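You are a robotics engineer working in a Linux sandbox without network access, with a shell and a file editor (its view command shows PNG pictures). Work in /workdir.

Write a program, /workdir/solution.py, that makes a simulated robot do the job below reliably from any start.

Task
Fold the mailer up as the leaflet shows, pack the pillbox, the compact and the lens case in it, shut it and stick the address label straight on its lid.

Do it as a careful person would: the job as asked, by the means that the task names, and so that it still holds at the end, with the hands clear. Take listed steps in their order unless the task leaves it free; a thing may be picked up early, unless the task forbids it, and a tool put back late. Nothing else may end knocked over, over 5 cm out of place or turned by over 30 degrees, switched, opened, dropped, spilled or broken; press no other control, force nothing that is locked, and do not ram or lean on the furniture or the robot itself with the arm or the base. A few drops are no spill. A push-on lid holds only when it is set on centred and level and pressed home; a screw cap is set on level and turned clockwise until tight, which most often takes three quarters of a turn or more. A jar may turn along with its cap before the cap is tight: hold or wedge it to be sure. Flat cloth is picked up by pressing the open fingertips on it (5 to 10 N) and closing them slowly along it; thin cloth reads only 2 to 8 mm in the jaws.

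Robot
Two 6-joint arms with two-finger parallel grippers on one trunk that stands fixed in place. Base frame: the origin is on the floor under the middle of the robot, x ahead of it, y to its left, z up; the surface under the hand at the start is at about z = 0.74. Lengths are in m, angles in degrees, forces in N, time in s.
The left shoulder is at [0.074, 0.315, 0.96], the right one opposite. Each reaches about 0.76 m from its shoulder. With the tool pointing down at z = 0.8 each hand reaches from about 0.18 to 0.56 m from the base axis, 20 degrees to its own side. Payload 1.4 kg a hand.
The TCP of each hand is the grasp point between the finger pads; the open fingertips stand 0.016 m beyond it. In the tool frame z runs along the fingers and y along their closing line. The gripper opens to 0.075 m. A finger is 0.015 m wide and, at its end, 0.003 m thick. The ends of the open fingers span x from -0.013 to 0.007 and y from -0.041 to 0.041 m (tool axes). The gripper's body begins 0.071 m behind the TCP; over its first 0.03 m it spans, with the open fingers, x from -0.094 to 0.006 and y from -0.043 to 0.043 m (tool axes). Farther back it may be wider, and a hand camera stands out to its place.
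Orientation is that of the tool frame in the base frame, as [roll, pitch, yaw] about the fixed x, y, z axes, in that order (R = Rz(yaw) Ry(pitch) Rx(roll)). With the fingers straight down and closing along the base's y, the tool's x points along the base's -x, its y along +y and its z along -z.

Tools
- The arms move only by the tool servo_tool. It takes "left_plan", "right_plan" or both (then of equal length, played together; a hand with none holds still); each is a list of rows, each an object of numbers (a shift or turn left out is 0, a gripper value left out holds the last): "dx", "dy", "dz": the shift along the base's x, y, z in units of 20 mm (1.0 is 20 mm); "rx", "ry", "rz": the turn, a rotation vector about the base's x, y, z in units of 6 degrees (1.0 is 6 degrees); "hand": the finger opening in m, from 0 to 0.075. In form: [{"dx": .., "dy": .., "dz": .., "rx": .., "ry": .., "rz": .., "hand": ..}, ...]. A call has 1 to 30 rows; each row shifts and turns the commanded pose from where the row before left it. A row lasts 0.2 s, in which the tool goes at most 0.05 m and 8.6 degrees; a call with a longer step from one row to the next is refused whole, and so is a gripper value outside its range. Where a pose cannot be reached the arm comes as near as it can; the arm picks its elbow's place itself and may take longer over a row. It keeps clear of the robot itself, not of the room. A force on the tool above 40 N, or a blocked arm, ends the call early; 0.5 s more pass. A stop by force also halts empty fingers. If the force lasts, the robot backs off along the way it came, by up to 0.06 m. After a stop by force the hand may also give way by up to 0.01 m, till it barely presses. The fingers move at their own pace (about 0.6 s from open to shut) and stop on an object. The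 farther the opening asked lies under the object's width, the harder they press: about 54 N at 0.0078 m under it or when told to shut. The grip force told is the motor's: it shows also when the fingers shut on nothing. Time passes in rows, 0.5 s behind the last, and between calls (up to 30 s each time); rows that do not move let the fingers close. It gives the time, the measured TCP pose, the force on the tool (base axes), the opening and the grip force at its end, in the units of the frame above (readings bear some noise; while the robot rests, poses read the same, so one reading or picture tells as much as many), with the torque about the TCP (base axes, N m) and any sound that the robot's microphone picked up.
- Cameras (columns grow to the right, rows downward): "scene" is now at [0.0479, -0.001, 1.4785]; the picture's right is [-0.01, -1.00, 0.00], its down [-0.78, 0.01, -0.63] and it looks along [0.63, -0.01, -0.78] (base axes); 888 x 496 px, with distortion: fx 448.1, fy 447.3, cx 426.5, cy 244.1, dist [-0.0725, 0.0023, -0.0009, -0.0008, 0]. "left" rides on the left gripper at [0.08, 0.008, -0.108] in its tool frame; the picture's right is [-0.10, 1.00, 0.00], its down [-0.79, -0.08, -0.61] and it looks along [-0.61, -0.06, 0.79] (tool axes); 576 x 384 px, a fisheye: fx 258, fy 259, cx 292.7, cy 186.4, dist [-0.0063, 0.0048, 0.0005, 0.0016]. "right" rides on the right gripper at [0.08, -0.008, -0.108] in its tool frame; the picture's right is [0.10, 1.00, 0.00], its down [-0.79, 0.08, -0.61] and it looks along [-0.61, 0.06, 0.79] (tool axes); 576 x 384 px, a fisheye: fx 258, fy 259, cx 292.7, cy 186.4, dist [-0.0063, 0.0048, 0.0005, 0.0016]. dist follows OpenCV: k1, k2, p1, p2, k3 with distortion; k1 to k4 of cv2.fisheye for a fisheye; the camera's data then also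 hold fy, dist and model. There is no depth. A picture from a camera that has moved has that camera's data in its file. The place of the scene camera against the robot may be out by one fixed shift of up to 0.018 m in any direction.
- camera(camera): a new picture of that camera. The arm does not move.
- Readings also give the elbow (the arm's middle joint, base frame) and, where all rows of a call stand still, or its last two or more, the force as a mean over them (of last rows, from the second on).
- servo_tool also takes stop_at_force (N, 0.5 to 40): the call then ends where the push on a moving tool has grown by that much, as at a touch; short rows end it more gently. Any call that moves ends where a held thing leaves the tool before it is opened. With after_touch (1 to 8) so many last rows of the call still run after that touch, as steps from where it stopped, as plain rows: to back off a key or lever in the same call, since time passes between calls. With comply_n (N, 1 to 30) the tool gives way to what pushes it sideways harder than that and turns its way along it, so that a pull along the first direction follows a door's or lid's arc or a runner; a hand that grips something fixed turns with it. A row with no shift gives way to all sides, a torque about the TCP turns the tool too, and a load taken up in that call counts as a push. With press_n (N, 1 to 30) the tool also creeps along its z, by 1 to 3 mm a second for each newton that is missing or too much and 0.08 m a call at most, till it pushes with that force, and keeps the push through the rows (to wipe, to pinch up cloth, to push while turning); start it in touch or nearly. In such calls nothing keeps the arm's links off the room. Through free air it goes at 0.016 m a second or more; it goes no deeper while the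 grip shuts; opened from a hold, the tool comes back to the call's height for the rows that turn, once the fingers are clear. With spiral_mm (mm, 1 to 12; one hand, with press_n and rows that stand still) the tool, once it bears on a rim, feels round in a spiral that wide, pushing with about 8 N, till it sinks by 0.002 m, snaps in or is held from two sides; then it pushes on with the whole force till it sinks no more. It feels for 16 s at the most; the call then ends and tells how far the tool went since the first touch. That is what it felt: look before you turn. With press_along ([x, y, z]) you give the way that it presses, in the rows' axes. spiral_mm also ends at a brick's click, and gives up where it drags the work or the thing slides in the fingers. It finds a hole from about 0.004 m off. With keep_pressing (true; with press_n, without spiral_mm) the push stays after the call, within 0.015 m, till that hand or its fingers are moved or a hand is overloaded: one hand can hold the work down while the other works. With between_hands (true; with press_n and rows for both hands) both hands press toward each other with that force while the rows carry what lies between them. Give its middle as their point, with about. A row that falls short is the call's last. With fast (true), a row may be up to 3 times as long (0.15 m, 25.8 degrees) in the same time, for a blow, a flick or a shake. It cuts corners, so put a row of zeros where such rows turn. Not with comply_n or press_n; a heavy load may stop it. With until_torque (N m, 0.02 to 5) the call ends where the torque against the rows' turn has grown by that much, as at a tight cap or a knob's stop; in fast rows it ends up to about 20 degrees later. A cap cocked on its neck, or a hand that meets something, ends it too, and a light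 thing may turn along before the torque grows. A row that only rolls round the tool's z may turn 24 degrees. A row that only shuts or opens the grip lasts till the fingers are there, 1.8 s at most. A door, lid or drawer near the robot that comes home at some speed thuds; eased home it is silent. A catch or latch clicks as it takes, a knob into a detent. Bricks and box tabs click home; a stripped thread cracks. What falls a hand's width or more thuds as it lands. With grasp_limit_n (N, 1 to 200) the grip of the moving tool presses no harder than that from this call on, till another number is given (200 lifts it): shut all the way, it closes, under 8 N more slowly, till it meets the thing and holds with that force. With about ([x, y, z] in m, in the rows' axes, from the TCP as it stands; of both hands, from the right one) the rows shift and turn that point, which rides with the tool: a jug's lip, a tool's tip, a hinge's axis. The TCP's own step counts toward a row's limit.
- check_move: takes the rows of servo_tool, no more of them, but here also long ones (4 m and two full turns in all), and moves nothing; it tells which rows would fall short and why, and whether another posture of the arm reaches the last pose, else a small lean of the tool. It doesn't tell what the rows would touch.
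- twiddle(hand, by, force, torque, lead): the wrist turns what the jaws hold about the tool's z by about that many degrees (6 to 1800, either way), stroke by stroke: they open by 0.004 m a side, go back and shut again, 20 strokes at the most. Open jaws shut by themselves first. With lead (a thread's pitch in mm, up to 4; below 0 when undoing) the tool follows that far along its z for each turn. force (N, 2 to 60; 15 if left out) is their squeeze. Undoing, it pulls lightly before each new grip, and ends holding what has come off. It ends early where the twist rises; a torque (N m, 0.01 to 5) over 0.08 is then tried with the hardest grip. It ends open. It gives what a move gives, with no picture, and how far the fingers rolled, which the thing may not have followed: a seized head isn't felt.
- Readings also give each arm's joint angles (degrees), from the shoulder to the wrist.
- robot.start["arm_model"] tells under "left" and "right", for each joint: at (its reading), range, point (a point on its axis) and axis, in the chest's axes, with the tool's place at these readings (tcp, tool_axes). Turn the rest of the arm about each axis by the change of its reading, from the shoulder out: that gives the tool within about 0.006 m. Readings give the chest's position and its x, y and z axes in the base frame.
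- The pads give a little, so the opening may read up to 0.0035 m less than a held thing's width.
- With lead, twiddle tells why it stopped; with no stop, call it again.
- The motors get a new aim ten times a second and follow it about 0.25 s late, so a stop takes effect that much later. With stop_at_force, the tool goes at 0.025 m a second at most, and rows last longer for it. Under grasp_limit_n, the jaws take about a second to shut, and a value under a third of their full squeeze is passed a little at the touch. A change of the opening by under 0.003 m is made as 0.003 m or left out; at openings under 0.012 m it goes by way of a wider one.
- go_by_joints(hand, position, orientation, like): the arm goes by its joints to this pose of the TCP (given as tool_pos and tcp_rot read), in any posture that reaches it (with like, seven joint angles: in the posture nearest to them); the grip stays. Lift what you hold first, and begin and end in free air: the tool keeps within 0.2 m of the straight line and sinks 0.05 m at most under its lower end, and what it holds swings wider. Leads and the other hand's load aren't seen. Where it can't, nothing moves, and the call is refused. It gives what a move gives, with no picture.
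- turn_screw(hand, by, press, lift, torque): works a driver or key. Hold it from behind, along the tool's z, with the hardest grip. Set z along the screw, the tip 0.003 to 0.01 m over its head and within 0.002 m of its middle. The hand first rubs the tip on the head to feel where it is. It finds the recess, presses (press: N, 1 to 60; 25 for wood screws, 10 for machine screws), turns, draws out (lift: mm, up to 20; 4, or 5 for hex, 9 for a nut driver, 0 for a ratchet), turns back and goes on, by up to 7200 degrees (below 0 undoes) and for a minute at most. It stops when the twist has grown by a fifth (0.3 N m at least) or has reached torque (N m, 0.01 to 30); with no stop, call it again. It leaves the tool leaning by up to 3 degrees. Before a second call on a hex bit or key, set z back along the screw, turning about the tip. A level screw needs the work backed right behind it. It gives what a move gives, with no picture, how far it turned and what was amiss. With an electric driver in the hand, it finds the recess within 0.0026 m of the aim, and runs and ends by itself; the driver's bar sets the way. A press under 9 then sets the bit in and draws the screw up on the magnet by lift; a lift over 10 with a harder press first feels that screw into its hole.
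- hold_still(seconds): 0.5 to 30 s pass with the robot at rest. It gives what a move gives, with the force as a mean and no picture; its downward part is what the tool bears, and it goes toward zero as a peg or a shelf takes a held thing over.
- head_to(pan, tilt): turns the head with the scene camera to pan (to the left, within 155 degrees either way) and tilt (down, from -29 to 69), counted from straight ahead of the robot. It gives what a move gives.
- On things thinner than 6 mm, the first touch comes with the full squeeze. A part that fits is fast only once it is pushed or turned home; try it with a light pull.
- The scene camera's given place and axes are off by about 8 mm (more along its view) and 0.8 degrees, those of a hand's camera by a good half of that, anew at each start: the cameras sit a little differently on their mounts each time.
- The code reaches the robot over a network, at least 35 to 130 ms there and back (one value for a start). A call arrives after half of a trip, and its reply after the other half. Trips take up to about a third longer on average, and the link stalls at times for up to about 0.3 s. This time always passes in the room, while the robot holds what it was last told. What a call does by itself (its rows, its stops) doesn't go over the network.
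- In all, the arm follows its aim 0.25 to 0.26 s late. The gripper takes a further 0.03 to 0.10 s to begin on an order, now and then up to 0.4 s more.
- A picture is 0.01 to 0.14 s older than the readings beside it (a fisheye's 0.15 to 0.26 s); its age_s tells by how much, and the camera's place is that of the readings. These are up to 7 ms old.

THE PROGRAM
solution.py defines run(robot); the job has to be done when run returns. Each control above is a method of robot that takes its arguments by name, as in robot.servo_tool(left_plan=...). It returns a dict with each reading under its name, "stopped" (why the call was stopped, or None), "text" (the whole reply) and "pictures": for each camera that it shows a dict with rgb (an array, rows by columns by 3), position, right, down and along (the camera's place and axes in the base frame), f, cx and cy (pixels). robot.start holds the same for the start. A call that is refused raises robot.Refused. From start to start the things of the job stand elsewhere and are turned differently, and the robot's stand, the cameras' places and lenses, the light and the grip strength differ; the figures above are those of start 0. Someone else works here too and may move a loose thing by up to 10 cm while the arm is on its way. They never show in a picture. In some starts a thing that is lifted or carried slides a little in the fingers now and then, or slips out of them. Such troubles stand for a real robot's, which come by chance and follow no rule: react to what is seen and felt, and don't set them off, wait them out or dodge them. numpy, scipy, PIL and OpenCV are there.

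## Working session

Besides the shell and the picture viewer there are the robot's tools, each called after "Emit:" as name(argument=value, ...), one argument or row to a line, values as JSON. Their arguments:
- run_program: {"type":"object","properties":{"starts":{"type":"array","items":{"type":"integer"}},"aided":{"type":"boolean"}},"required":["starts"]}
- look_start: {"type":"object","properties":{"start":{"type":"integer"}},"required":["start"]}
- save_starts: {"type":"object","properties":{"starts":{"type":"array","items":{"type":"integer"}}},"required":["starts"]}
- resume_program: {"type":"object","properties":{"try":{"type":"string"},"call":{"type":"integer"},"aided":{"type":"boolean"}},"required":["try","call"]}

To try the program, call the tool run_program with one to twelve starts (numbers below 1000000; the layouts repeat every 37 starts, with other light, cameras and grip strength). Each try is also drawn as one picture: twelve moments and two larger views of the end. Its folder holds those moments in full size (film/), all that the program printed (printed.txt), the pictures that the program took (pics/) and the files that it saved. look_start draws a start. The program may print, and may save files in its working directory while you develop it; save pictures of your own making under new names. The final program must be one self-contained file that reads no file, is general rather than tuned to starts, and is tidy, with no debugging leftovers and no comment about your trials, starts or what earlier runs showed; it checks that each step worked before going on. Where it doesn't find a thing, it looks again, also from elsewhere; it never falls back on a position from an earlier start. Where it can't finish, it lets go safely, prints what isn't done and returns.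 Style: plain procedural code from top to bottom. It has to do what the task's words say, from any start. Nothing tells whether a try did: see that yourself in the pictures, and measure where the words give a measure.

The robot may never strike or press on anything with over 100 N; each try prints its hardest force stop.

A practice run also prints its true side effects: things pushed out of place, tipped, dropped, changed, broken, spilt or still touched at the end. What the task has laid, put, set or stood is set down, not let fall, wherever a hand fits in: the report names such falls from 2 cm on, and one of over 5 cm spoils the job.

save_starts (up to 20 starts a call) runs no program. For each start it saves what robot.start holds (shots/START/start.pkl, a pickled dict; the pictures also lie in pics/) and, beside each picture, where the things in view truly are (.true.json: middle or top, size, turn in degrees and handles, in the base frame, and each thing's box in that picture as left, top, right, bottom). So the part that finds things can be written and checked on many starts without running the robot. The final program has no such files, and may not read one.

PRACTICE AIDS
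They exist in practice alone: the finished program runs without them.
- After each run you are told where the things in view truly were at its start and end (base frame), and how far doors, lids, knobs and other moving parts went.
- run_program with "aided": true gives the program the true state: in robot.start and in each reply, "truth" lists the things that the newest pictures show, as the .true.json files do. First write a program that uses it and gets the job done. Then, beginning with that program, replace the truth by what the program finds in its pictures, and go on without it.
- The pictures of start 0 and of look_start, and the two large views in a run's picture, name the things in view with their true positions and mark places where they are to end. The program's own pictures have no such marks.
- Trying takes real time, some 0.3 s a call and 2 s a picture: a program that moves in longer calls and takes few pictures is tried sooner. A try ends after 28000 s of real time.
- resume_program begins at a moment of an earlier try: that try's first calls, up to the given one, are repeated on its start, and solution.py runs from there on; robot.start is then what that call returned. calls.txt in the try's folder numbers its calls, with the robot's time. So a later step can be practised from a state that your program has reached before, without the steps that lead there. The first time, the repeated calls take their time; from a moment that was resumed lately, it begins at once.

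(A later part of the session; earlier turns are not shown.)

```bash
cd /workdir/dev; cat kin.py cam.py model.py
```

```text
import math
import re
import numpy as np
import cv2
from scipy.spatial.transform import Rotation as Rot

TABLE = 0.74
SIDE = {'left': 1.0, 'right': -1.0}
Q_LOW = np.radians([-148, -88, 2, -88, -88, -118])
Q_HIGH = np.radians([148, 118, 175, 88, 88, 118])


def rx(a):
    c, s = math.cos(a), math.sin(a)
    return np.array([[1, 0, 0], [0, c, -s], [0, s, c]])


def ry(a):
    c, s = math.cos(a), math.sin(a)
    return np.array([[c, 0, s], [0, 1, 0], [-s, 0, c]])


def rz(a):
    c, s = math.cos(a), math.sin(a)
    return np.array([[c, -s, 0], [s, c, 0], [0, 0, 1]])


def frame(R=None, p=(0, 0, 0)):
    T = np.eye(4)
    if R is not None:
        T[:3, :3] = R
    T[:3, 3] = p
    return T


def inv(T):
    return frame(T[:3, :3].T, -T[:3, :3].T @ T[:3, 3])


def apply(T, pts):
    return np.asarray(pts, float) @ T[:3, :3].T + T[:3, 3]


def rotvec(R):
    return cv2.Rodrigues(np.ascontiguousarray(R))[0].ravel()


def rotmat(v):
    return cv2.Rodrigues(np.asarray(v, float).reshape(3, 1))[0]


def unit(v):
    v = np.asarray(v, float)
    return v / np.linalg.norm(v)


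def links(hand, q):
    """Frames of the six joints and of the TCP."""
    out = []
    T = frame(None, (0.06, 0.3 * SIDE[hand], 0.96))
    steps = ((rz, (0, 0, 0)), (ry, (0.02, 0, 0)), (ry, (0, 0, 0.264)), (ry, (-0.06, 0, 0.245)),
             (rx, (0, 0, 0.074)), (rz, (0, 0, 0)))
    for (turn, shift), a in zip(steps, q):
        T = T @ frame(turn(a), shift)
        out.append(T)
    out.append(T @ frame(None, (0.044, 0, 0.1663)))
    return out


def fk(hand, q):
    return links(hand, q)[-1]


def ik(hand, T):
    """Joint angles for a TCP pose, and the margin (rad) to the nearest limit; below 0 if out of reach."""
    R = T[:3, :3]
    w = T[:3, 3] - R @ (0.044, 0, 0.1663) - (0.06, 0.3 * SIDE[hand], 0.96)
    q1 = math.atan2(w[1], w[0])
    M = rz(-q1) @ R
    q5 = math.asin(max(-1.0, min(1.0, -M[1, 2])))
    pitch = math.atan2(M[0, 2], M[2, 2])
    if pitch < -0.5:
        pitch += 2 * math.pi
    q6 = math.atan2(M[1, 0], M[1, 1])
    r = math.hypot(w[0], w[1]) - 0.02 - 0.074 * math.sin(pitch)
    z = w[2] - 0.074 * math.cos(pitch)
    a, b, bend = 0.264, math.hypot(0.06, 0.245), math.atan2(0.06, 0.245)
    c = (r * r + z * z - a * a - b * b) / (2 * a * b)
    e = math.acos(max(-1.0, min(1.0, c)))
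    q2 = math.atan2(r, z) - math.atan2(b * math.sin(e), a + b * math.cos(e))
    q3 = e + bend
    q = np.array([q1, q2, q3, pitch - q2 - q3, q5, q6])
    margin = min(np.min(q - Q_LOW), np.min(Q_HIGH - q), e - 0.2 if c < 1 else -0.2 - 3 * (c - 1))
    return q, margin


def read_pose(reply, hand):
    R = Rot.from_euler('xyz', reply[hand + '_tcp_rot'], degrees=True).as_matrix()
    return frame(R, reply[hand + '_tool_pos'])


def read_joints(reply, hand):
    a = reply[hand + '_joint angles']
    s = -SIDE[hand]
    return np.radians([s * a[0], a[1], a[3], a[4], s * (a[5] - 90), s * a[6]])


def blend(A, B, s):
    R = rotmat(rotvec(B[:3, :3] @ A[:3, :3].T) * s) @ A[:3, :3]
    return frame(R, A[:3, 3] + s * (B[:3, 3] - A[:3, 3]))


def row_between(A, B):
    d = (B[:3, 3] - A[:3, 3]) / 0.02
    w = np.degrees(rotvec(B[:3, :3] @ A[:3, :3].T)) / 6
    return dict(zip(('dx', 'dy', 'dz', 'rx', 'ry', 'rz'), map(float, np.r_[d, w])))


def tool(p, z, x):
    """TCP pose with its z along z and its x as near to x as can be."""
    z = unit(z)
    x = unit(np.asarray(x, float) - z * np.dot(x, z))
    return frame(np.c_[x, np.cross(z, x), z], p)


def cam_pose(pic):
    R = np.array([pic['right'], pic['down'], pic['along']], float).T
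    u, _, vt = np.linalg.svd(R)
    return frame(u @ vt, pic['position'])


def lens(pic, P):
    """Pixels of points that are given in the camera's axes."""
    P = np.asarray(P, float)
    k = pic['dist']
    if pic['model'] == 'fisheye':
        r = np.hypot(P[..., 0], P[..., 1]) + 1e-9
        t = np.arctan2(r, P[..., 2])
        t2 = t * t
        d = t * (1 + t2 * (k[0] + t2 * (k[1] + t2 * (k[2] + t2 * k[3])))) / r
        x, y = P[..., 0] * d, P[..., 1] * d
    else:
        z = np.maximum(P[..., 2], 1e-3)
        a, b = P[..., 0] / z, P[..., 1] / z
        r2 = np.minimum(a * a + b * b, 3.0)
        d = 1 + r2 * (k[0] + r2 * (k[1] + r2 * k[4]))
        x = a * d + 2 * k[2] * a * b + k[3] * (r2 + 2 * a * a)
        y = b * d + k[2] * (r2 + 2 * b * b) + 2 * k[3] * a * b
    return np.stack([pic['f'] * x + pic['cx'], pic['fy'] * y + pic['cy']], -1)


def project(pic, C, pts):
    return lens(pic, apply(inv(C), pts))


def rays(pic, uv):
    """Unit directions, in the camera's axes, of pixels."""
    K = np.array([[pic['f'], 0, pic['cx']], [0, pic['fy'], pic['cy']], [0, 0, 1]])
    uv = np.asarray(uv, float).reshape(-1, 1, 2)
    D = np.asarray(pic['dist'], float)
    if pic['model'] == 'fisheye':
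        xy = cv2.fisheye.undistortPoints(uv, K, D)
    else:
        xy = cv2.undistortPoints(uv, K, D)
    d = np.c_[xy.reshape(-1, 2), np.ones(len(xy))]
    return d / np.linalg.norm(d, axis=1, keepdims=True)


def on_plane(pic, C, uv, z):
    d = rays(pic, uv) @ C[:3, :3].T
    return C[:3, 3] + d * ((z - C[2, 3]) / d[:, 2:])


def sample(img, uv):
    uv = np.asarray(uv, np.float32)
    return cv2.remap(img, uv[..., 0], uv[..., 1], cv2.INTER_LINEAR, borderMode=cv2.BORDER_CONSTANT)


# The mailer's own axes: origin in the middle of its floor, x toward the lid, y to the left, z up.
CARD = 0.003


def mirrored(half):
    return half + [(x, -y) for x, y in half[::-1] if y]


def make_panels():
    """Name -> (parent, point on the crease, direction from the crease into the panel, outline)."""
    notch = [(-0.1195 + 0.011 * math.sin(a), 0.011 * math.cos(a)) for a in np.radians([0, 30, 60, 90])]
    notch[-1] = (notch[-1][0], 0)
    corner = [(0.268 + 0.02 * math.sin(a), 0.054 + 0.02 * math.cos(a)) for a in np.radians([0, 30, 60, 90])]
    P = {'floor': (None, (0, 0), (1, 0), mirrored([(-0.0565, 0.088), (0.0565, 0.088)])),
         'front': ('floor', (-0.0565, 0), (-1, 0), mirrored([(-0.0565, 0.085), (-0.1195, 0.085)] + notch)),
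         'back': ('floor', (0.0565, 0), (1, 0), mirrored([(0.0565, 0.085), (0.1195, 0.085)])),
         'lid': ('back', (0.1195, 0), (1, 0), mirrored([(0.1195, 0.077), (0.229, 0.077)])),
         'tuck': ('lid', (0.229, 0), (1, 0), mirrored([(0.229, 0.074)] + corner))}
    ear = [(0.060, 0.085), (0.060, 0.136), (0.063, 0.140), (0.1035, 0.140), (0.116, 0.113), (0.1175, 0.085)]
    wing = [(0.122, 0.077), (0.128, 0.097), (0.143, 0.1145), (0.171, 0.133), (0.205, 0.133), (0.223, 0.077)]
    for name, s in SIDE.items():
        def put(part, parent, y, outline):
            P[name + ' ' + part] = (parent, (0, s * y), (0, s), [(a, s * b) for a, b in outline])
        put('front ear', 'front', 0.085, [(-x, y) for x, y in ear])
        put('back ear', 'back', 0.085, ear)
        put('wing', 'lid', 0.077, wing)
        put('outer', 'floor', 0.088, [(-0.058, 0.088), (-0.058, 0.1513), (0.058, 0.1513), (0.058, 0.088)])
        put('top', name + ' outer', 0.1513, [(-0.054, 0.1513), (-0.054, 0.158), (0.054, 0.158), (0.054, 0.1513)])
        put('inner', name + ' top', 0.158, [(-0.054, 0.158), (-0.052, 0.2215), (0.052, 0.2215), (0.054, 0.158)])
    return P


PANELS = make_panels()


def panel_frames(angles):
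    """For each panel, the map from the flat blank to the folded one; angles in degrees."""
    F = {}
    for name, (parent, point, out, _) in PANELS.items():
        if parent is None:
            F[name] = np.eye(4)
            continue
        R = rotmat(np.array([out[1], -out[0], 0.0]) * math.radians(angles.get(name, 0.0)))
        p = np.array([point[0], point[1], 0.0])
        F[name] = F[parent] @ frame(R, p - R @ p)
    return F


def inside(outline, xy):
    """Which of the points lie in the polygon."""
    a = np.asarray(outline)
    b = np.roll(a, -1, 0)
    x, y = xy[..., 0, None], xy[..., 1, None]
    cross = (a[:, 1] > y) != (b[:, 1] > y)
    at = a[:, 0] + (y - a[:, 1]) * (b[:, 0] - a[:, 0]) / (b[:, 1] - a[:, 1] + 1e-12)
    return (cross & (x < at)).sum(-1) % 2 == 1


def make_rim(step=0.004):
    """Points along the blank's cut edges: panel, place and outward normal."""
    names, pts, normals = [], [], []
    for name, (_, _, _, outline) in PANELS.items():
        a = np.array(outline)
        for p, q in zip(a, np.roll(a, -1, 0)):
            n = max(1, int(round(np.linalg.norm(q - p) / step)))
            out = unit([q[1] - p[1], p[0] - q[0]])
            if inside(a, (p + q) / 2 + out * 0.0005):
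                out = -out
            for t in (np.arange(n) + 0.5) / n:
                x = p + t * (q - p)
                if not any(inside(v[3], x + out * 0.0005) for v in PANELS.values()):
                    names.append(name), pts.append([*x, 0]), normals.append([*out, 0])
    return np.array(names), np.array(pts), np.array(normals)


RIM_PANEL, RIM, RIM_OUT = make_rim()
```

```bash
cd /workdir/dev; cat motion.py flat.py tips.py dbg.py
```

```text
# The joints are springs behind dry friction: how stiff they are, and how far they trail their aim
# when they go down and when they go up.
STIFF = np.array([80.0, 80.0, 80.0, 10.0, 10.0, 10.0])
TRAIL = np.radians([[-0.38, -2.1, -1.1, -1.35, -0.95, -0.72], [0.38, 1.5, 0.75, 1.1, 0.9, 0.72]])
PLAY = np.radians([0.25, 0.05, 0.0, 0.1, 0.2, 0.08])
MOST_BIAS = np.radians([1.2, 1.5, 1.2, 5, 5, 3])
TIP = 0.016
NO_PUSH = np.zeros(6)

S = {}


class Failed(Exception):
    """A step could not be done."""


def begin(robot):
    S.clear()
    S.update(robot=robot, reply=robot.start)
    for hand in SIDE:
        pose = read_pose(robot.start, hand)
        S[hand] = dict(aim=pose, want=ik(hand, pose)[0], way=np.zeros(6), push=NO_PUSH, trail=TRAIL.copy(),
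                       grip=robot.start[hand + '_gripper_width'], offset=np.zeros(6), play=PLAY.copy(), bias=np.zeros(6),
                       eye=inv(pose) @ cam_pose(robot.start['pictures'][hand]))


def jacobian(hand, q):
    L = links(hand, q)
    axes = [T[:3, a] for T, a in zip(L, (2, 1, 1, 1, 0, 2))]
    return np.array([np.r_[np.cross(a, L[-1][:3, 3] - T[:3, 3]), a] for a, T in zip(axes, L)]).T


def motor_angles(hand):
    return ik(hand, read_pose(S['reply'], hand))[0]


def joints(hand):
    """The true joint angles, as far as they are known."""
    H = S[hand]
    return motor_angles(hand) + H['offset'] - H['play'] * H['way']


def to_tip(T):
    return T @ frame(None, (0, 0, TIP))


def tip_ik(hand, T):
    return ik(hand, T @ frame(None, (0, 0, -TIP)))


def where(hand):
    """Pose of the point between the fingertips."""
    return to_tip(fk(hand, joints(hand)))


def wanted(hand):
    return to_tip(fk(hand, S[hand]['want']))


def wrench(push):
    """A force, or a force and a torque, as six numbers."""
    return np.r_[push, 0, 0, 0][:6]


def send(rows, again=True, **options):
    """rows: hand -> list of (joint angles, opening, push). The aim leads by the friction and the push."""
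    aims = {}
    for hand, path in rows.items():
        H = S[hand]
        aims[hand] = [(H['aim'], H['grip'])]
        for q, grip, push in path:
            H['way'] = np.clip(H['way'] + (q - H['want']) / np.radians(0.06), -1, 1)
            lead = H['trail'].mean(0) + H['way'] * (np.diff(H['trail'], axis=0)[0] / 2 + H['play'])
            lead = lead + jacobian(hand, q).T @ push / STIFF + H['bias'] - H['offset']
            H['aim'] = fk(hand, np.clip(q + lead, Q_LOW + 0.005, Q_HIGH - 0.005))
            H['want'], H['grip'], H['push'] = q, grip, push
            aims[hand].append((H['aim'], grip))
    done, now = 0, {hand: a.pop(0)[0] for hand, a in aims.items()}
    while done < len(path):
        plans, owner = {hand + '_plan': [] for hand in rows}, []
        for k in range(done, len(path)):
            steps = {hand: row_between(now[hand], a[k][0]) for hand, a in aims.items()}
            size = np.array([list(row.values()) for row in steps.values()])
            parts = int(max(np.linalg.norm(size[:, :3], axis=1).max() / 2.4, np.linalg.norm(size[:, 3:], axis=1).max() / 1.38)) + 1
            if owner and len(owner) + parts > 30:
                break
            owner += [k] * parts
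            for hand, row in steps.items():
                plans[hand + '_plan'] += [dict({n: v / parts for n, v in row.items()}, hand=float(aims[hand][k][1]))] * parts
                now[hand] = aims[hand][k][0]
        reply = S['reply'] = S['robot'].servo_tool(**plans, **options)
        said(reply)
        done = owner[-1] + 1
        if reply['stopped']:
            # A stop sets the aims of both hands back to where they are.
            for hand in SIDE:
                S[hand]['aim'] = now[hand] = read_pose(reply, hand)
            row = re.search(r'row (\d+)', reply['stopped'])
            go_on = 'held thing' in reply['stopped'] and row
            if not go_on:
                for hand in rows:
                    S[hand].update(way=np.zeros(6), push=NO_PUSH, bias=np.zeros(6))
                    S[hand]['want'] = joints(hand)
            for hand in SIDE:
                if hand not in rows and again:
                    send({hand: [(S[hand]['want'], S[hand]['grip'], S[hand]['push'])] * 2}, again=False)
            if not go_on:
                return False
            done = owner[int(row.group(1)) - 1]
    for hand in rows:
        S[hand]['aim'] = now[hand]
    return True


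def move(speed=0.12, rest=1, options=None, **paths):
    """Lead the fingertips through their paths together. A path is a pose or a list of poses, each alone or
    as (pose, opening, push), where None keeps what was; paths of several poses keep step with each other."""
    count = max(len(p) if isinstance(p, list) else 1 for p in paths.values())
    keys = {}
    for hand, path in paths.items():
        H = S[hand]
        keys[hand] = [(wanted(hand), H['grip'], H['push'])]
        for key in path if isinstance(path, list) else [path]:
            key = (key + (None,) * 2)[:3] if isinstance(key, tuple) else (key, None, None)
            keys[hand].append(tuple(old if new is None else new for old, new in zip(keys[hand][-1], key)))
        keys[hand] += [keys[hand][-1]] * (count + 1 - len(keys[hand]))
    rows = {hand: [] for hand in paths}
    for k in range(count):
        n = 1
        for key in keys.values():
            A, B = key[k][0], key[k + 1][0]
            way = max(np.linalg.norm(B[:3, 3] - A[:3, 3]), 0.2 * np.linalg.norm(rotvec(B[:3, :3] @ A[:3, :3].T)))
            n = max(n, math.ceil(way / (0.2 * speed) - 0.01))
        for hand, key in keys.items():
            (A, g0, f0), (B, g1, f1) = key[k], key[k + 1]
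            for i in range(1, n + 1):
                q, margin = tip_ik(hand, blend(A, B, i / n))
                if margin < 0:
                    raise Failed('a place is out of the %s hand\'s reach' % hand + str(np.degrees(q)) + str(B[:3, 3] * 1000))
                rows[hand].append((q, g0 + (g1 - g0) * i / n, wrench(f0) + (wrench(f1) - wrench(f0)) * i / n))
    for path in rows.values():
        path += [path[-1]] * rest
    return send(rows, **(options or {}))


def settle(*hands, within=0.001, tries=4):
    """In free air: learn the friction from what is missing, and close the gap."""
    for _ in range(tries):
        rows = {}
        for hand in hands:
            H = S[hand]
            gap = H['want'] - joints(hand)
            miss = jacobian(hand, H['want']) @ gap
            if np.linalg.norm(miss[:3]) < within and np.linalg.norm(miss[3:]) < 10 * within:
                continue
            for j in np.nonzero(np.abs(gap) > np.radians(0.05))[0]:
                if abs(H['way'][j]) > 0.9:
                    k = int(H['way'][j] > 0)
                    H['trail'][k, j] = np.clip(H['trail'][k, j] + 0.75 * gap[j], TRAIL[k, j] - 0.017, TRAIL[k, j] + 0.017)
                if gap[j] * H['way'][j] > 0 or abs(gap[j]) > np.radians(0.15):
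                    H['way'][j] = np.sign(gap[j])
            rows[hand] = [(H['want'], H['grip'], H['push'])] * 2
        if not rows:
            return
        send(rows)


def make_up(hand, gain=0.7):
    """Under load: add what the joints fell short by to their lead. Gives how far the fingertips are off."""
    H = S[hand]
    gap = H['want'] - joints(hand)
    H['bias'] = np.clip(H['bias'] + gain * gap, -MOST_BIAS, MOST_BIAS)
    return np.linalg.norm(where(hand)[:3, 3] - wanted(hand)[:3, 3])


def carry(hand, keys, speed=0.06, within=0.0015, tries=3, tag=''):
    """Lead a loaded hand through its keys, a call each, and close the gap at the last."""
    H = S[hand]
    for key in keys:
        move(speed, **{hand: key})
        tell6(tag, hand)
        miss = make_up(hand)
    for _ in range(tries):
        if miss < within:
            break
        send({hand: [(H['want'], H['grip'], H['push'])] * 2})
        tell6(tag + ' again', hand)
        miss = make_up(hand)


def unload(hand):
    S[hand].update(bias=np.zeros(6), push=NO_PUSH)


def resync(hand):
    """In free air: give the arm its aim outright, whatever it was told before."""
    aim = S[hand]['aim']
    S['reply'] = S['robot'].go_by_joints(hand=hand, position=aim[:3, 3].tolist(),
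                                         orientation=Rot.from_matrix(aim[:3, :3]).as_euler('xyz', degrees=True).tolist())
    said(S['reply'])


OPEN_RIM = np.array([not any(inside(v[3], (p + n * 0.006)[:2]) for v in PANELS.values()) for p, n in zip(RIM, RIM_OUT)])


def nudge(x):
    return frame(rotmat(x[3:6]), x[:3])


def fit_blank(pic, X, reaches=(24, 18, 14, 10, 8, 6, 4, 3)):
    """Refine X, the flat blank's pose in the camera's axes, on its outline. Also gives the number of points that fit."""
    pts, out = RIM[OPEN_RIM] + (0, 0, CARD / 2), RIM_OUT[OPEN_RIM]
    rgb = cv2.GaussianBlur(pic['rgb'].astype(np.float32), (0, 0), 0.7)
    blue = np.log(rgb[..., 2] + 8)
    for reach in reaches:
        P = apply(X, pts)
        uv = lens(pic, P)
        along = lens(pic, apply(X, pts + np.cross(out, (0, 0, 0.001)))) - uv
        across = np.c_[along[:, 1], -along[:, 0]] / (np.linalg.norm(along, axis=1, keepdims=True) + 1e-9)
        across *= np.sign((across * (lens(pic, apply(X, pts + out * 0.001)) - uv)).sum(1))[:, None]
        s = np.arange(-reach - 2, reach + 2.01, 0.5)
        line = uv[:, None] + across[:, None] * s[None, :, None]
        level, red = sample(blue, line), sample(rgb[..., 0], line)
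        drop = level[:, :-4] - level[:, 4:]
        drop[np.minimum(red[:, 4:], red[:, :-4]) < 0.42 * np.percentile(red[:, 0], 70)] = 0
        k = np.clip(drop.argmax(1), 1, drop.shape[1] - 2)
        a, b, c = (drop[np.arange(len(k)), k + d] for d in (-1, 0, 1))
        target = uv + across * (s[2:-2][k] + 0.5 * np.clip((a - c) / (2 * (a - 2 * b + c) - 1e-9), -1, 1))[:, None]
        seen = (b > 0.1) & (a > 0) & (c > 0) & (P[:, 2] > 0.02)
        scale = max(0.5, reach / 6)
        for _ in range(4):
            P = apply(X, pts)
            uv = lens(pic, P)
            miss = ((target - uv) * across).sum(1)
            J = np.stack([((lens(pic, apply(nudge(e), P)) - uv) * across).sum(1) for e in np.eye(6) * 1e-4], 1) / 1e-4
            w = seen / (scale ** 2 + miss ** 2)
            info = J.T @ (J * w[:, None])
            X = nudge(np.linalg.solve(info + np.diag([1e4] * 3 + [400] * 3), J.T @ (w * miss))) @ X
    good = seen & (np.abs(miss) < 1.2)
    return X, int(good.sum()), good.sum() / max(seen.sum(), 1), info


def calibrate(views, tips, box):
    """Joint offsets, joint play and camera mounts from views of the flat blank. Gives the blank's pose."""
    from scipy.optimize import least_squares
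    ends = np.array([(0.0055, -0.0396, TIP), (0.0055, 0.0396, TIP)])

    def unpack(p):
        parts = {hand: p[3 + 18 * i:21 + 18 * i] for i, hand in enumerate(SIDE)}
        return box @ frame(rz(p[2]), (p[0], p[1], 0)), parts

    def misses(p):
        B, parts = unpack(p)
        out = [p[:3] / (0.02, 0.02, 0.05)]
        for hand, x in parts.items():
            eye = S[hand]['eye'] @ nudge(x[12:])
            out += [x[:6] / 0.025, (x[6:12] - PLAY) / 0.002, x[12:] / ([0.005] * 3 + [0.008] * 3)]
            if hand in tips:
                out.append((project(tips[hand][0], eye, ends) - tips[hand][1]).ravel() / 0.4)
            for view in views:
                if view['hand'] == hand:
                    T = to_tip(fk(hand, view['q'] + x[:6] - x[6:12] * view['way']))
                    D = inv(T) @ to_tip(B @ inv(view['X']) @ inv(eye))
                    out += [D[:3, 3] / 0.0008, rotvec(D[:3, :3]) / 0.005]
        return np.concatenate(out)

    fit = least_squares(misses, np.zeros(39), loss='soft_l1', f_scale=2.0, x_scale=0.01, max_nfev=25)
    B, parts = unpack(fit.x)
    for hand, x in parts.items():
        H = S[hand]
        H['want'] = H['want'] + x[:6] - H['offset']
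        H.update(offset=x[:6], play=x[6:12], eye=H['eye'] @ nudge(x[12:]))
        note(hand, 'offset', np.degrees(x[:6]), 'play', np.degrees(x[6:12]) * 10, 'eye', x[12:15] * 1000, np.degrees(x[15:]))
    note('calibration rms', np.sqrt(np.mean(fit.fun ** 2)), B[:3, 3] * 1000)
    return B


def find_tips(pic):
    """Pixels of the two open fingertips in a hand picture, or None."""
    grey = cv2.GaussianBlur(pic['rgb'].astype(np.float32).mean(2), (0, 0), 0.6)
    found = []
    for x0, x1 in ((185, 275), (315, 405)):
        part = cv2.resize(grey[120:225, x0:x1], None, fx=4, fy=4, interpolation=cv2.INTER_CUBIC)
        dark, light = np.percentile(part[-60:], 10), np.percentile(part, 70)
        _, label = cv2.connectedComponents((part < dark + 0.35 * (light - dark)).astype(np.uint8))
        finger = label == np.bincount(label[-1], minlength=2)[1:].argmax() + 1
        ys, xs = np.nonzero(finger)
        if len(ys) < 4000 or ys.min() < 24:
            return None
        y, x = ys.min(), int(xs[ys <= ys.min() + 3].mean())
        a, b = max(x - 40, 0), x + 40
        light = np.median(part[y - 20:y - 8, a:b])
        dark = np.percentile(part[y + 20:y + 50, a:b], 8)
        ys, xs = np.nonzero(part[y - 12:y + 40, a:b] < (light + dark) / 2)
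        if light < 1.6 * dark or not len(ys):
            return None
        top = ys.min()
        if not 20 < np.ptp(xs[(ys > top + 14) & (ys <= top + 24)]) < 46:
            return None
        u = xs[ys <= top + 16].mean() + a
        found.append(((u + 0.5) / 4 - 0.5 + x0, (top + y - 12) / 4 - 0.5 + 120))
    return np.array(found)


import pickle, time, os
LOG = []
SEEN = {}
np.set_printoptions(precision=1, suppress=True, linewidth=200)
def note(*a):
    with open('log.txt', 'a') as f:
        print('%.0f' % S['reply'].get('t', 0), *a, file=f)
def state():
    return {k: (dict(v) if k in SIDE else v) for k, v in S.items() if k not in ('robot', 'reply')}
def snap(c, tag=''):
    p = S['robot'].camera(camera=c)
    LOG.append(dict(cam=c, tag=tag, pic=p['pictures'][c], r={k: v for k, v in S['reply'].items() if k not in ('pictures', 'text')},
                    S=pickle.loads(pickle.dumps(state())), truth=p.get('truth')))
    if p.get('truth'):
        note('  pic', len(LOG) - 1, c, tag, '|', ' '.join('%s=%.0f' % (''.join(w[0] for w in t['name'].split()[1:]), t['now']) for t in p['truth'] if 'now' in t and abs(t['now'] - SEEN.get(t['name'], 0)) > 1.5 and not SEEN.update({t['name']: t['now']})),
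             *[w for w in [(t['centre'], t['yaw'] + 90, t['tilt']) for t in p['truth'] if t['name'] == 'mailer'] if w != SEEN.get('box') and not SEEN.update(box=w)])
    return p['pictures'][c]
def dump():
    pickle.dump(LOG, open('log.pkl', 'wb'))
def tell(tag, *hands):
    for h in hands:
        B = inv(S['box'])
        note(tag, h, 'at', (B @ where(h))[:3, 3] * 1000, 'off', B[:3, :3] @ (where(h)[:3, 3] - wanted(h)[:3, 3]) * 1000, 'F', S['reply'][h + '_ft_force'], 'g', S['reply'][h + '_gripper_width'])
def mark(name):
    """Checkpoint for resume_program."""
    S['reply'] = S['robot'].hold_still(seconds=0.5)
    pickle.dump(state(), open('state_%s.pkl' % name, 'wb'))
    note('MARK', name, S['reply']['t'])
def said(r):
    for l in r['text'].split('\n'):
        if l.strip() and not l.startswith(('left_','right_','t:','chest','head')) and 'joints allow' not in l and 'stops so far' not in l:
            note('SAID',l[:200])
            if 'out of reach' in l: raise Failed(l[:60])
```

```bash
cd /workdir/dev; cat lib.py act.py paths.py
```

```text
def run(robot):
    if robot.start['t']<1: begin(robot)
    else:
        S.update(robot=robot,reply=robot.start)
        import glob
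        for f in sorted(glob.glob('/workdir/runs/*/state_*.pkl')):
            if FROM in f: S.update(pickle.load(open(f,'rb')))
    for h in SIDE: S[h]['push']=wrench(S[h]['push']);S[h].setdefault('bias',np.zeros(6))
    try: work()
    except Failed as e: note('FAILED',e)
    finally: dump()
def lean(p,heading,tilt=0,toward=None,point=(0,0,0)):
    """heading: where the camera side points (deg); tilt: how far the wrist leans toward `toward` (deg)."""
    a=math.radians(heading); t=math.radians(heading if toward is None else toward)
    R=rotmat(np.array([-math.sin(t),math.cos(t),0])*math.radians(tilt))@tool((0,0,0),(0,0,-1),(math.cos(a),math.sin(a),0))[:3,:3]
    return frame(R,np.asarray(p,float)-R@point)
def park(*hands):
    move(**{h:lean((0.27,0.4*SIDE[h],0.93),180) for h in hands})
def survey(B):
    views=[];tips={}
    for h,s in SIDE.items():
        move(**{h:B@lean((-0.04,0.08*s,0.15),180-30*s)})
        for p,head,tilt,tow in [((-0.0,0.03,0.08),150,10,150),((-0.03,0.02,0.07),80,25,140),((0.02,0.0,0.07),130,35,130),((-0.06,-0.03,0.07),220,15,150),((0.03,0.07,0.07),180,25,90),((-0.07,0.03,0.08),130,10,240)]:
            move(**{h:B@lean((p[0],p[1]*s,p[2]),head*s,tilt,tow*s)},rest=2)
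            settle(h,within=0.002,tries=1)
            pic=snap(h,'cal')
            X,n,part,info=fit_blank(pic,inv(fk(h,joints(h))@S[h]['eye'])@B)
            t=find_tips(pic)
            note(h,n,part,t is not None)
            if t is not None: tips.setdefault(h,[]).append(t)
            if n>120 and part>0.7: views.append(dict(hand=h,q=motor_angles(h),way=S[h]['way'].copy(),X=X))
        tips[h]=(pic,np.median(tips[h],0))
        move(**{h:B@lean((-0.04,0.08*s,0.15),180-30*s)})
        park(h)
    return calibrate(views,tips,B)
def swing(hand,push,rows=5):
    """With the arm at rest where it is, lean the wrist on with this force."""
    H=S[hand]; q=joints(hand); tau=jacobian(hand,q)[:3].T@push
    way=np.where((np.arange(6)>2)&(np.abs(tau)>0.1),np.sign(tau),0)
    H['want']=q; H['way']=way
    send({hand:[(q,H['grip'],np.asarray(push)*k/rows) for k in list(range(rows+1))+[rows]]})
def pose(p,heading,pitch=0,roll=0,point=(0,0,0)):
    """heading: where the camera side points; pitch: wrist leans to the camera side; roll: wrist leans to the tool's +y."""
    R=rz(math.radians(heading))@rx(math.pi+math.radians(roll))@ry(-math.radians(pitch))
    return frame(R,np.asarray(p,float)-R@point)
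def ang(name):
    return ([t['now'] for t in LOG[-1]['truth'] if t['name']=='mailer '+name]+[np.nan])[0]
def tellp(tag,h,pt):
    B=inv(S['box']);a=apply(B@where(h),pt)
    note(tag,h,'pt',a*1000,'off',(a-apply(B@wanted(h),pt))*1000,'F',S['reply'][h+'_ft_force'],'g',S['reply'][h+'_gripper_width'],S['reply'][h+'_grip_force'])
def refit(hand,tag=''):
    pic=snap(hand,tag)
    m=[t for t in LOG[-1]['truth'] if t['name']=='mailer'][0]
    G=frame(rz(np.radians(m['yaw']+90)),[m['centre'][0]-0.0075,m['centre'][1]+0.004,0.7415])
    C=fk(hand,joints(hand))@S[hand]['eye']
    X,n,part,info=fit_blank(pic,inv(C)@G)
    T=C@X;note('fit',n,round(part,2),T[:3,3]*1000,np.degrees(rotvec(T[:3,:3])))
    S['box']=frame(rz(rotvec(T[:3,:3])[2]),[T[0,3],T[1,3],0.7415])
    return S['box']

def about(p,R): return frame(R,np.asarray(p,float)-R@p)
def squeeze(h,F,rows=2,g=0.0):
    H=S[h]
    send({h:[(H['want'],g,H['push'])]*rows},grasp_limit_n=F)
SHORT={'front wall':'front','back wall':'back','lid':'lid','tuck flap':'tuck'}
for _s in SIDE:
    for a,b in (('front ear','front ear'),('back ear','back ear'),('lid wing','wing'),('outer wall','outer'),('wall top','top'),('inner wall','inner')): SHORT[_s+' '+a]=_s+' '+b
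def look(tag='',cam='scene'):
    snap(cam,tag)
    A=S.setdefault('angles',{})
    for t in LOG[-1]['truth']:
        if t['name']=='mailer':
            if t['tilt']<7: S['box']=frame(rz(np.radians(t['yaw']+90)),[t['centre'][0]-0.0075,t['centre'][1]+0.004,0.7415])
        elif t['name'][7:] in SHORT and 'now' in t: A[SHORT[t['name'][7:]]]=t['now']
    return S['box'],A
def tell6(tag,h):
    B=inv(S['box']);D=where(h)@inv(wanted(h))
    note(tag,h,'at',(B@where(h))[:3,3]*1000,'off',B[:3,:3]@(where(h)[:3,3]-wanted(h)[:3,3])*1000,'rot',B[:3,:3]@np.degrees(rotvec(D[:3,:3])),'bias',np.degrees(S[h]['bias']),'g',S['reply'][h+'_gripper_width'])
def floor_at(th): return about((0.0565,0,0),ry(np.radians(th)))
def wall(a): return panel_frames({'front':a})['front']
def up(T,z): return frame(None,(0,0,z))@T
def wait(t): S['reply']=S['robot'].hold_still(seconds=t)
def hold(h,T,force=18,high=0.08):
    move(**{h:[(up(T,high),0.0),up(T,0.016)]});settle(h)
    move(**{h:[T,(None,None,(0,0,-force))]},speed=0.03)
def let_go(h,high=0.09):
    unload(h);move(**{h:[up(wanted(h),0.01),up(wanted(h),high)]})
def pry(h,E,heading,pitch,L=0.063,shut=True):
    s=1 if heading==270 else -1;w=0.075;d=E[:3,0]
    def f(z,roll,x,w=w): return E@pose((x,0,z),heading,pitch,s*roll,(0.005,-s*w/2,0))
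    x=-L-0.003+w
    move(**{h:[(f(0.1,2,x),w),f(0.012,2,x)]});settle(h)
    move(**{h:f(0.002,2,x)},speed=0.015)
    move(**{h:[(None,None,d*1.5+(0,0,-10)),(None,None,d*3+(0,0,-22))]},rest=2)
    for stage in range(2):
        squeeze(h,13,1,0.045)
        g=S['reply'][h+'_gripper_width'];x=(inv(E)@where(h)@(0.005,-s*g/2,0,1))[0];note('squeezed',g,'inner at %.1f'%(x*1000))
        move(**{h:[(f(0.002,roll,x,g),None,d*1+(0,0,-22)) for roll in (-5,-15,-28,-36,-43)]},speed=0.06,rest=2)
        g=S['reply'][h+'_gripper_width'];note('rolled',g,(inv(E)@where(h)@(0.005,-s*g/2,0,1))[:3]*1000);look('rolled',h)
        move(**{h:[(f(0.002,-43,x),w,d*1.5+(0,0,-12))]},options=dict(grasp_limit_n=200))
        if stage and not shut:
            unload(h);move(**{h:[f(0.02,-40,x+0.01),f(0.1,-10,x)]});return
        move(**{h:[f(0.002,roll,x+0.002) for roll in (-28,-15)]+[(f(0.002,0,x+0.002),None,d*2+(0,0,-22 if stage==0 else -3))]},speed=0.12);look('back',h)
    a=26;D=L*math.sin(math.radians(a))-0.002;keys=[]
    for t in np.radians(np.linspace(a,90,7)):
        g=D/math.tan(t)+0.003/math.sin(t)
        keys.append((E@pose((-L*math.cos(t)-0.0015,0,L*math.sin(t)-D),heading,pitch,0,(0.005,s*g/2,0)),g if t<1.55 else 0.0,(0,0,-2.5,*(0.2*E[:3,1]))))
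    move(**{h:keys},speed=0.05,rest=2);tell6('shut',h);look('shut',h)
def key(B,th,al,f=0,m=0,c=0):
    T=B@floor_at(th)@wall(al)@S['G']
    F=B[:3,:3]@ry(np.radians(th))@(c,0,f)
    M=B[:3,1]*m+np.cross(apply(B@floor_at(th),(-0.0565,-0.02,0))-apply(T,(0,0,-TIP)),F)
    return (T,None,np.r_[F,M])
def relax(h,g=None):
    H=S[h];unload(h);H['way']=np.zeros(6);H['want']=joints(h)
    send({h:[(H['want'],H['grip'],NO_PUSH)]*3})
    if g is not None: send({h:[(H['want'],g,NO_PUSH)]*3},grasp_limit_n=200)
def ratchet(h,E,heading,pitch,L=0.063,enough=0.05):
    s=1 if heading==270 else -1;w=0.075;d=E[:3,0]
    def f(z,roll,x,w=w): return E@pose((x,0,z),heading,pitch,s*roll,(0.005,-s*w/2,0))
    x=-L-0.004+w
    move(**{h:[(f(0.1,2,x),w),f(0.012,2,x)]})
    for stage in range(4):
        settle(h,tries=2)
        move(**{h:f(0.002,2,x)},speed=0.02)
        move(**{h:[(None,None,d*1.5+(0,0,-10)),(None,None,d*3+(0,0,-22))]},rest=2)
        squeeze(h,13,1,0.042)
        g=S['reply'][h+'_gripper_width'];x=(inv(E)@where(h)@(0.005,-s*g/2,0,1))[0];note('squeezed',g,'inner at %.1f'%(x*1000))
        move(**{h:[(f(0.002,roll,x,g),None,d*1+(0,0,-22)) for roll in (-5,-15,-28,-36,-43)]},speed=0.06,rest=6)
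        look('rolled',h)
        move(**{h:[(f(0.002,-43,x),w,(0,0,-10))]},options=dict(grasp_limit_n=200))
        done=g-x<enough
        x=0.004
        move(**{h:[(f(0.008,-38,x),None,NO_PUSH)]+([f(0.1,-10,x)] if done else [f(0.01,-20,x),f(0.008,2,x)])});look('back',h)
        if done: return
def show(tag,h,c=None):
    snap(c or h,tag);t={x['name'][7:]:x.get('now') for x in LOG[-1]['truth']}
    note('>>',tag,'z %.1f'%((inv(S['box'])@where(h))[2,3]*1000),S['reply'][h+'_ft_force'],S['reply'][h+'_gripper_width'],S['reply'][h+'_grip_force'],[t.get(k) for k in (h+' outer wall',h+' wall top',h+' inner wall','front wall','back wall')])
def strip(B,h,X,z,pitch,g=None,f=0):
    T=B@pose((X,SIDE[h]*0.0845,z),180,pitch,0);F=np.array((0,0,-f))
    return (T,g,np.r_[F,np.cross(T[:3,:3]@(0.006,0,-0.071),F)])
def ear_keys(B,h,which,al):
    s=SIDE[h];n='%s %s ear'%(h,which);x=1 if which=='back' else -1
    def at(e,u,heading,pitch,roll,f=0,r=0.034):
        F=panel_frames({which:al,n:e})[n]
        return (B@pose(apply(F,(x*(0.0565+u),s*(0.085+r),-0.006)),-s*heading,pitch,s*roll,(0.002,0,0)),0.0,B[:3,:3]@F[:3,2]*f)
    if which=='front':
        start=(B@pose((-0.118,s*0.116,0.014),-s*115,0,s*16),0.0,NO_PUSH)
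        return [up(start[0],0.09),start],[at(0,.014,115,0,26,0.5),at(45,.013,140,0,25,1),at(90,.014,170,8,26,1.4),at(120,.015,185,6,24,1.6),at(140,.014,185,2,20,1.7),at(162,.013,185,0,15,1.8)],[at(135,.016,185,4,20),at(110,.018,180,8,20),at(72,.03,175,12,20)]
    P=lambda p,pitch:B@pose((p[0],s*p[1],p[2]),180,pitch,s*45)
    return [P((0.10,0.18,0.11),15),P((0.105,0.145,0.06),7),P((0.09,0.128,0.012),2)],[at(0,.016,180,0,45,0.5,.041),at(25,.014,180,5,42,1,.04),at(55,.012,180,18,35,1.1,.038),at(90,.012,180,30,22,1.2),at(120,.012,180,38,20,1.3),at(140,.012,180,40,20,1.5),at(162,.012,180,42,15,1.7)],[at(135,.012,180,40,20),at(110,.012,180,38,20),at(72,.025,180,30,25)]
def side_keys(B,h,a0=43):
    s=SIDE[h]
    def at(outer,top,inner,roll,g,f,r=0.037,gap=0.003,t=0.0):
        n=h+' inner';F=panel_frames({h+' outer':outer,h+' top':top,n:inner})[n]
        p=apply(F,(-0.002,s*(0.158+r),-gap))
        return (B@pose(p,180,15+15*min(1,outer/75),s*roll,(0.005,-s*g/2,0)),g,B[:3,:3]@F[:3,:3]@(0,s*t,f))
    t=math.radians(a0)
    out=B@pose((-0.005,s*(0.169+0.0635*math.cos(t)),max(0.004,0.0635*math.sin(t)-0.018)),180,15,s*22,(0.005,0,0))
    lift=[at(0,0,a,30,0,1.5,0.047,0.005) for a in (35,52) if a>a0+3]
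    return [up(out,0.09),out],lift+[at(0,3,74,22,0,2,0.032,0.007),at(15,8,72,22,0.012,2.5,0.033,0.006,0.4),at(35,10,72,20,0.035,2.5,0.035,0.005,0.4),at(55,10,72,16,0.055,2.5,t=0.5),at(75,10,72,12,0.058,2.7,t=0.7),at(90,10,75,8,0.054,3,t=1)],\
        [at(90,10,90,6,0.045,3,0.038,0.002,1),at(90,10,108,2,0.038,3,0.039,0.002,0.5),at(90,12,128,0,0.030,3,0.041,0.002),at(90,15,142,0,0.021,3,0.042,0.0015),at(90,45,128,0,0.014,2,0.044,0.0015)]
def prop_keys(B,h,al):
    s=SIDE[h]
    def at(a,pitch,f=0,Y=0.105,back=0.004):
        F=panel_frames({'back':a})['back']
        return (B@pose(apply(F,(0.0565+0.105,s*Y,-back)),180,pitch,s*48,(0.007,0,0)),0.0,B[:3,:3]@F[:3,2]*f)
    return [at(al,12,0,0.17,0.045),at(al,12,0,0.105,0.045)],[at(al+5,8,0.3,back=0.012),at(91,0,0.8)]
def span(P,Q,heading,pitch,thick=0.0,x=0.005):
    """Pose and opening that put the fingertips at P (tool -y) and Q (tool +y)."""
    y=unit(Q-P);R0=pose((0,0,0),heading,0,0)[:3,:3]
    ax=unit(R0[:,0]-y*(R0[:,0]@y));R=np.c_[ax,y,np.cross(ax,y)]@ry(-math.radians(pitch))
    return frame(R,(P+Q)/2-R@(x,0,0)),np.linalg.norm(Q-P)-2*thick
def tee(B,h,front,back,fe,be,f=0,z=0):
    s=SIDE[h];F=panel_frames({'front':front,'back':back,h+' front ear':fe,h+' back ear':be})
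    a=apply(F[h+' front ear'],(-0.1075,s*0.131,0));b=apply(F[h+" back ear"],(0.110,s*0.126,0))
    T,g=span(*((a,b) if s>0 else (b,a)),180-90*s,0,0.002,0.002)
    return (up(B@T,z),g,(0,0,-f))
def vee(B,h,outer,top,inner,f=0,ri=0.035,ro=0.04,gap=0.0015,pitch=30,fo=0):
    s=SIDE[h];F=panel_frames({h+' outer':outer,h+' top':top,h+' inner':inner})
    a=apply(F[h+' inner'],(-0.002,s*(0.158+ri),-gap));b=apply(F[h+' outer'],(-0.002,s*(0.088+ro),-gap))
    T,g=span(*((a,b) if s>0 else (b,a)),180,pitch)
    return (B@T,g,B[:3,:3]@(F[h+' inner'][:3,2]*f+F[h+' outer'][:3,2]*fo))
def raise_keys(B,h,a0):
    s=SIDE[h]
    def at(outer,top,inner,roll,g,f,r=0.037,gap=0.003,t=0.0):
        n=h+' inner';F=panel_frames({h+' outer':outer,h+' top':top,n:inner})[n]
        p=apply(F,(-0.002,s*(0.158+r),-gap))
        return (B@pose(p,180,15+10*min(1,outer/60),s*roll,(0.005,-s*g/2,0)),g,B[:3,:3]@F[:3,:3]@(0,s*t,f))
    t=math.radians(a0)
    out=B@pose((-0.005,s*(0.169+0.0635*math.cos(t)),max(0.004,0.0635*math.sin(t)-0.018)),180,15,s*22,(0.005,0,0))
    lift=[at(0,0,a,30,0,1.5,0.047,0.005) for a in (35,52) if a>a0+3]
    return [up(out,0.09),out],lift+[at(0,3,74,24,0,2,0.032,0.007),at(15,8,72,26,0.014,2.5,0.033,0.006,0.4),at(35,10,72,32,0.045,2.5,0.035,0.005,0.4),at(50,10,76,40,0.062,2.5,0.035,t=0.5),at(62,10,84,46,0.058,2.7,0.033,t=0.5),
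        vee(B,h,76,10,92,2.5,0.033,0.043,pitch=25,fo=1),vee(B,h,91,10,84,2.5,0.035,0.043,pitch=28,fo=3)]
def ear_hold(B,h,al,g=0.0,f=0,e=90):
    s=SIDE[h];n=h+' back ear';F=panel_frames({'back':al,n:e})[n]
    return (B@pose(apply(F,(0.0565+0.026,s*(0.085+0.034),0)),180,36+al-91,0),g,(0,0,-f))
def take_keys(B,h,a0,D=0.026,L=0.0635,pitch=25):
    s=SIDE[h];keys=[]
    for t in np.radians(np.linspace(a0,90,5)):
        g=D/math.tan(t)+0.003/math.sin(t)+(0.012 if t<1.55 else 0)
        keys.append((B@pose((-0.002,s*(0.158+L*math.cos(t)+0.0015),L*math.sin(t)-D),180,pitch,0,(0.005,s*g/2,0)),g if t<1.55 else 0.0,NO_PUSH))
    first=frame(None,B[:3,1]*s*0.008)@keys[0][0]
    return [(up(first,0.08),keys[0][1]),first],keys
def grip_key(B,h,outer,psi,m=0,D=0.026,pitch=25,g=None):
    s=SIDE[h];n=h+' inner';F=panel_frames({h+' outer':outer,n:psi-outer})[n];F0=panel_frames({n:90})[n]
    T=B@F@inv(F0)@pose((-0.002,s*0.158,0.0635-D),180,pitch,0,(0.005,0,0))
    return (T,g,B[:3,:3]@panel_frames({h+' outer':outer})[h+' outer'][:3,2]*m)
def vee2(B,h,outer,top,inner,X,pitch,ri=0.035,ro=0.04,f=2.5,fo=2.5,gap=0.0015):
    s=SIDE[h];F=panel_frames({h+' outer':outer,h+' top':top,h+' inner':inner})
    a=apply(F[h+' inner'],(X,s*(0.158+ri),-gap));b=apply(F[h+' outer'],(X,s*(0.088+ro),-gap))
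    T,g=span(*((a,b) if s>0 else (b,a)),180,pitch)
    return (B@T,g,B[:3,:3]@(F[h+' inner'][:3,2]*f+F[h+' outer'][:3,2]*fo))
def roll_keys(B,h):
    s=SIDE[h]
    def at(outer,top,inner,roll,g,f,r):
        n=h+' inner';F=panel_frames({h+' outer':outer,h+' top':top,n:inner})[n]
        return (B@pose(apply(F,(0,s*(0.158+r),-0.003)),180,30,s*roll,(0.005,-s*g/2,0)),g,B[:3,:3]@F[:3,2]*f)
    out=B@pose((0,s*0.165,0.085),180,28,s*38,(0.005,-s*0.03,0))
    return [(up(out,0.04),0.06),out],[at(66,2,50,42,0.06,2,0.035),at(74,5,68,46,0.056,2.7,0.033),vee2(B,h,88,9,78,0.003,32,0.033,0.043,fo=1.5),vee2(B,h,91,10,100,0.008,36,0.035,0.038),
        vee2(B,h,90,10,120,0.014,40,0.036,0.036),vee2(B,h,90,10,140,0.022,44,0.036,0.036),strip(B,h,0.028,0.028,46,0.016),strip(B,h,0.028,0.024,46,0.016)]
def tuck_key(B,h,th,lam=0,g=None,f=0,Y=0.03,pitch=40,deep=0.03,m=0):
    s=SIDE[h];A={'back':90,'lid':lam,'tuck':th};F=panel_frames(A);F0=panel_frames({'back':90})['tuck']
    T=B@F['tuck']@inv(F0)@pose((0.0565,s*Y,0.2315-deep),180-90*s,pitch,0,(0.002,0,0))
    tip=(inv(B)@T)[:3,3];d=unit(np.array((0.0565-m/max(f,1e-6),tip[1],0.063))-tip)
    return (T,g,B[:3,:3]@d*f)
def wing_keys(B,h,most=162):
    s=SIDE[h];n=h+' wing'
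    def at(e,pitch,roll,f=0,r=0.038,z=0.125,off=0.006):
        F=panel_frames({'back':90,n:e})[n]
        return (B@pose(apply(F,(0.0565+z,s*(0.077+r),-off)),180,pitch,s*roll,(0.002,0,0)),0.0,B[:3,:3]@F[:3,2]*f)
    return [at(0,8,48,0,0.11,0.17,-0.0),at(0,5,48,0,0.085,0.15,0.02),at(0,3,48,0,0.04,off=0.02)],[at(0,3,48,1.5),at(25,8,46,2.5),at(55,18,40,2.5),at(90,30,30,2.5),at(120,38,24,2.5),at(140,40,22,2.5),at(most,42,18,2.7)],[at(135,40,22),at(110,38,26),at(80,30,32,off=0.015),at(80,25,35,z=0.16,off=0.06)]
def lid_key(B,h,lam,th,r,f=0,fl=0,roll=None,pitch=38,Y=0.0,gap=0.0015,lift=0):
    """front fingertip on the tuck at r, back fingertip on (or behind) the lid, jaws turned by roll toward the robot."""
    s=SIDE[h];F=panel_frames({'back':90,'lid':lam,'tuck':th})
    P=apply(F['tuck'],(0.229+r,Y,-gap-lift));roll=math.radians(max(0,lam-30) if roll is None else roll)
    y=np.array((math.cos(roll),0,math.sin(roll)));n=F['lid'][:3,2];O=apply(F['lid'],(0.229,Y,-gap-(0.006 if th<100 else 0)))
    Q=P+y*((O-P)@n/(y@n))
    T,g=span(*((P,Q) if s>0 else (Q,P)),180-90*s,pitch)
    return (B@T,g,B[:3,:3]@(F['tuck'][:3,2]*f+n*fl))
def tuck_key(B,h,th,lam=0,g=None,f=0,Y=0.03,pitch=40,deep=0.03,m=0):
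    s=SIDE[h];F=panel_frames({'back':90,'lid':lam,'tuck':th})['tuck'];F0=panel_frames({'back':90})['tuck']
    T=F@inv(F0)@pose((0.0565,s*Y,0.2315-deep),180-90*s,pitch,0,(0.002,0,0))
    P=np.array((3*m,0,-f));M=np.cross(apply(F,(0.229,s*Y,0))-apply(T,(0,0,-TIP)),P)-(0,m,0)
    return (B@T,g,np.r_[B[:3,:3]@P,B[:3,:3]@M])
def top_key(B,h,lam,roll,g,r=0.03,f=2.5,Y=0.0,pitch=38,sink=0):
    """back fingertip on the lid, r from its front edge."""
    s=SIDE[h];F=panel_frames({'back':90,'lid':lam})['lid']
    Q=apply(F,(0.229-r,Y,-0.0015+sink));a=math.radians(roll);P=Q-g*np.array((math.cos(a),0,math.sin(a)))
    T,g=span(*((P,Q) if s>0 else (Q,P)),180-90*s,pitch)
    return (B@T,g,B[:3,:3]@(0,0,-f))
```

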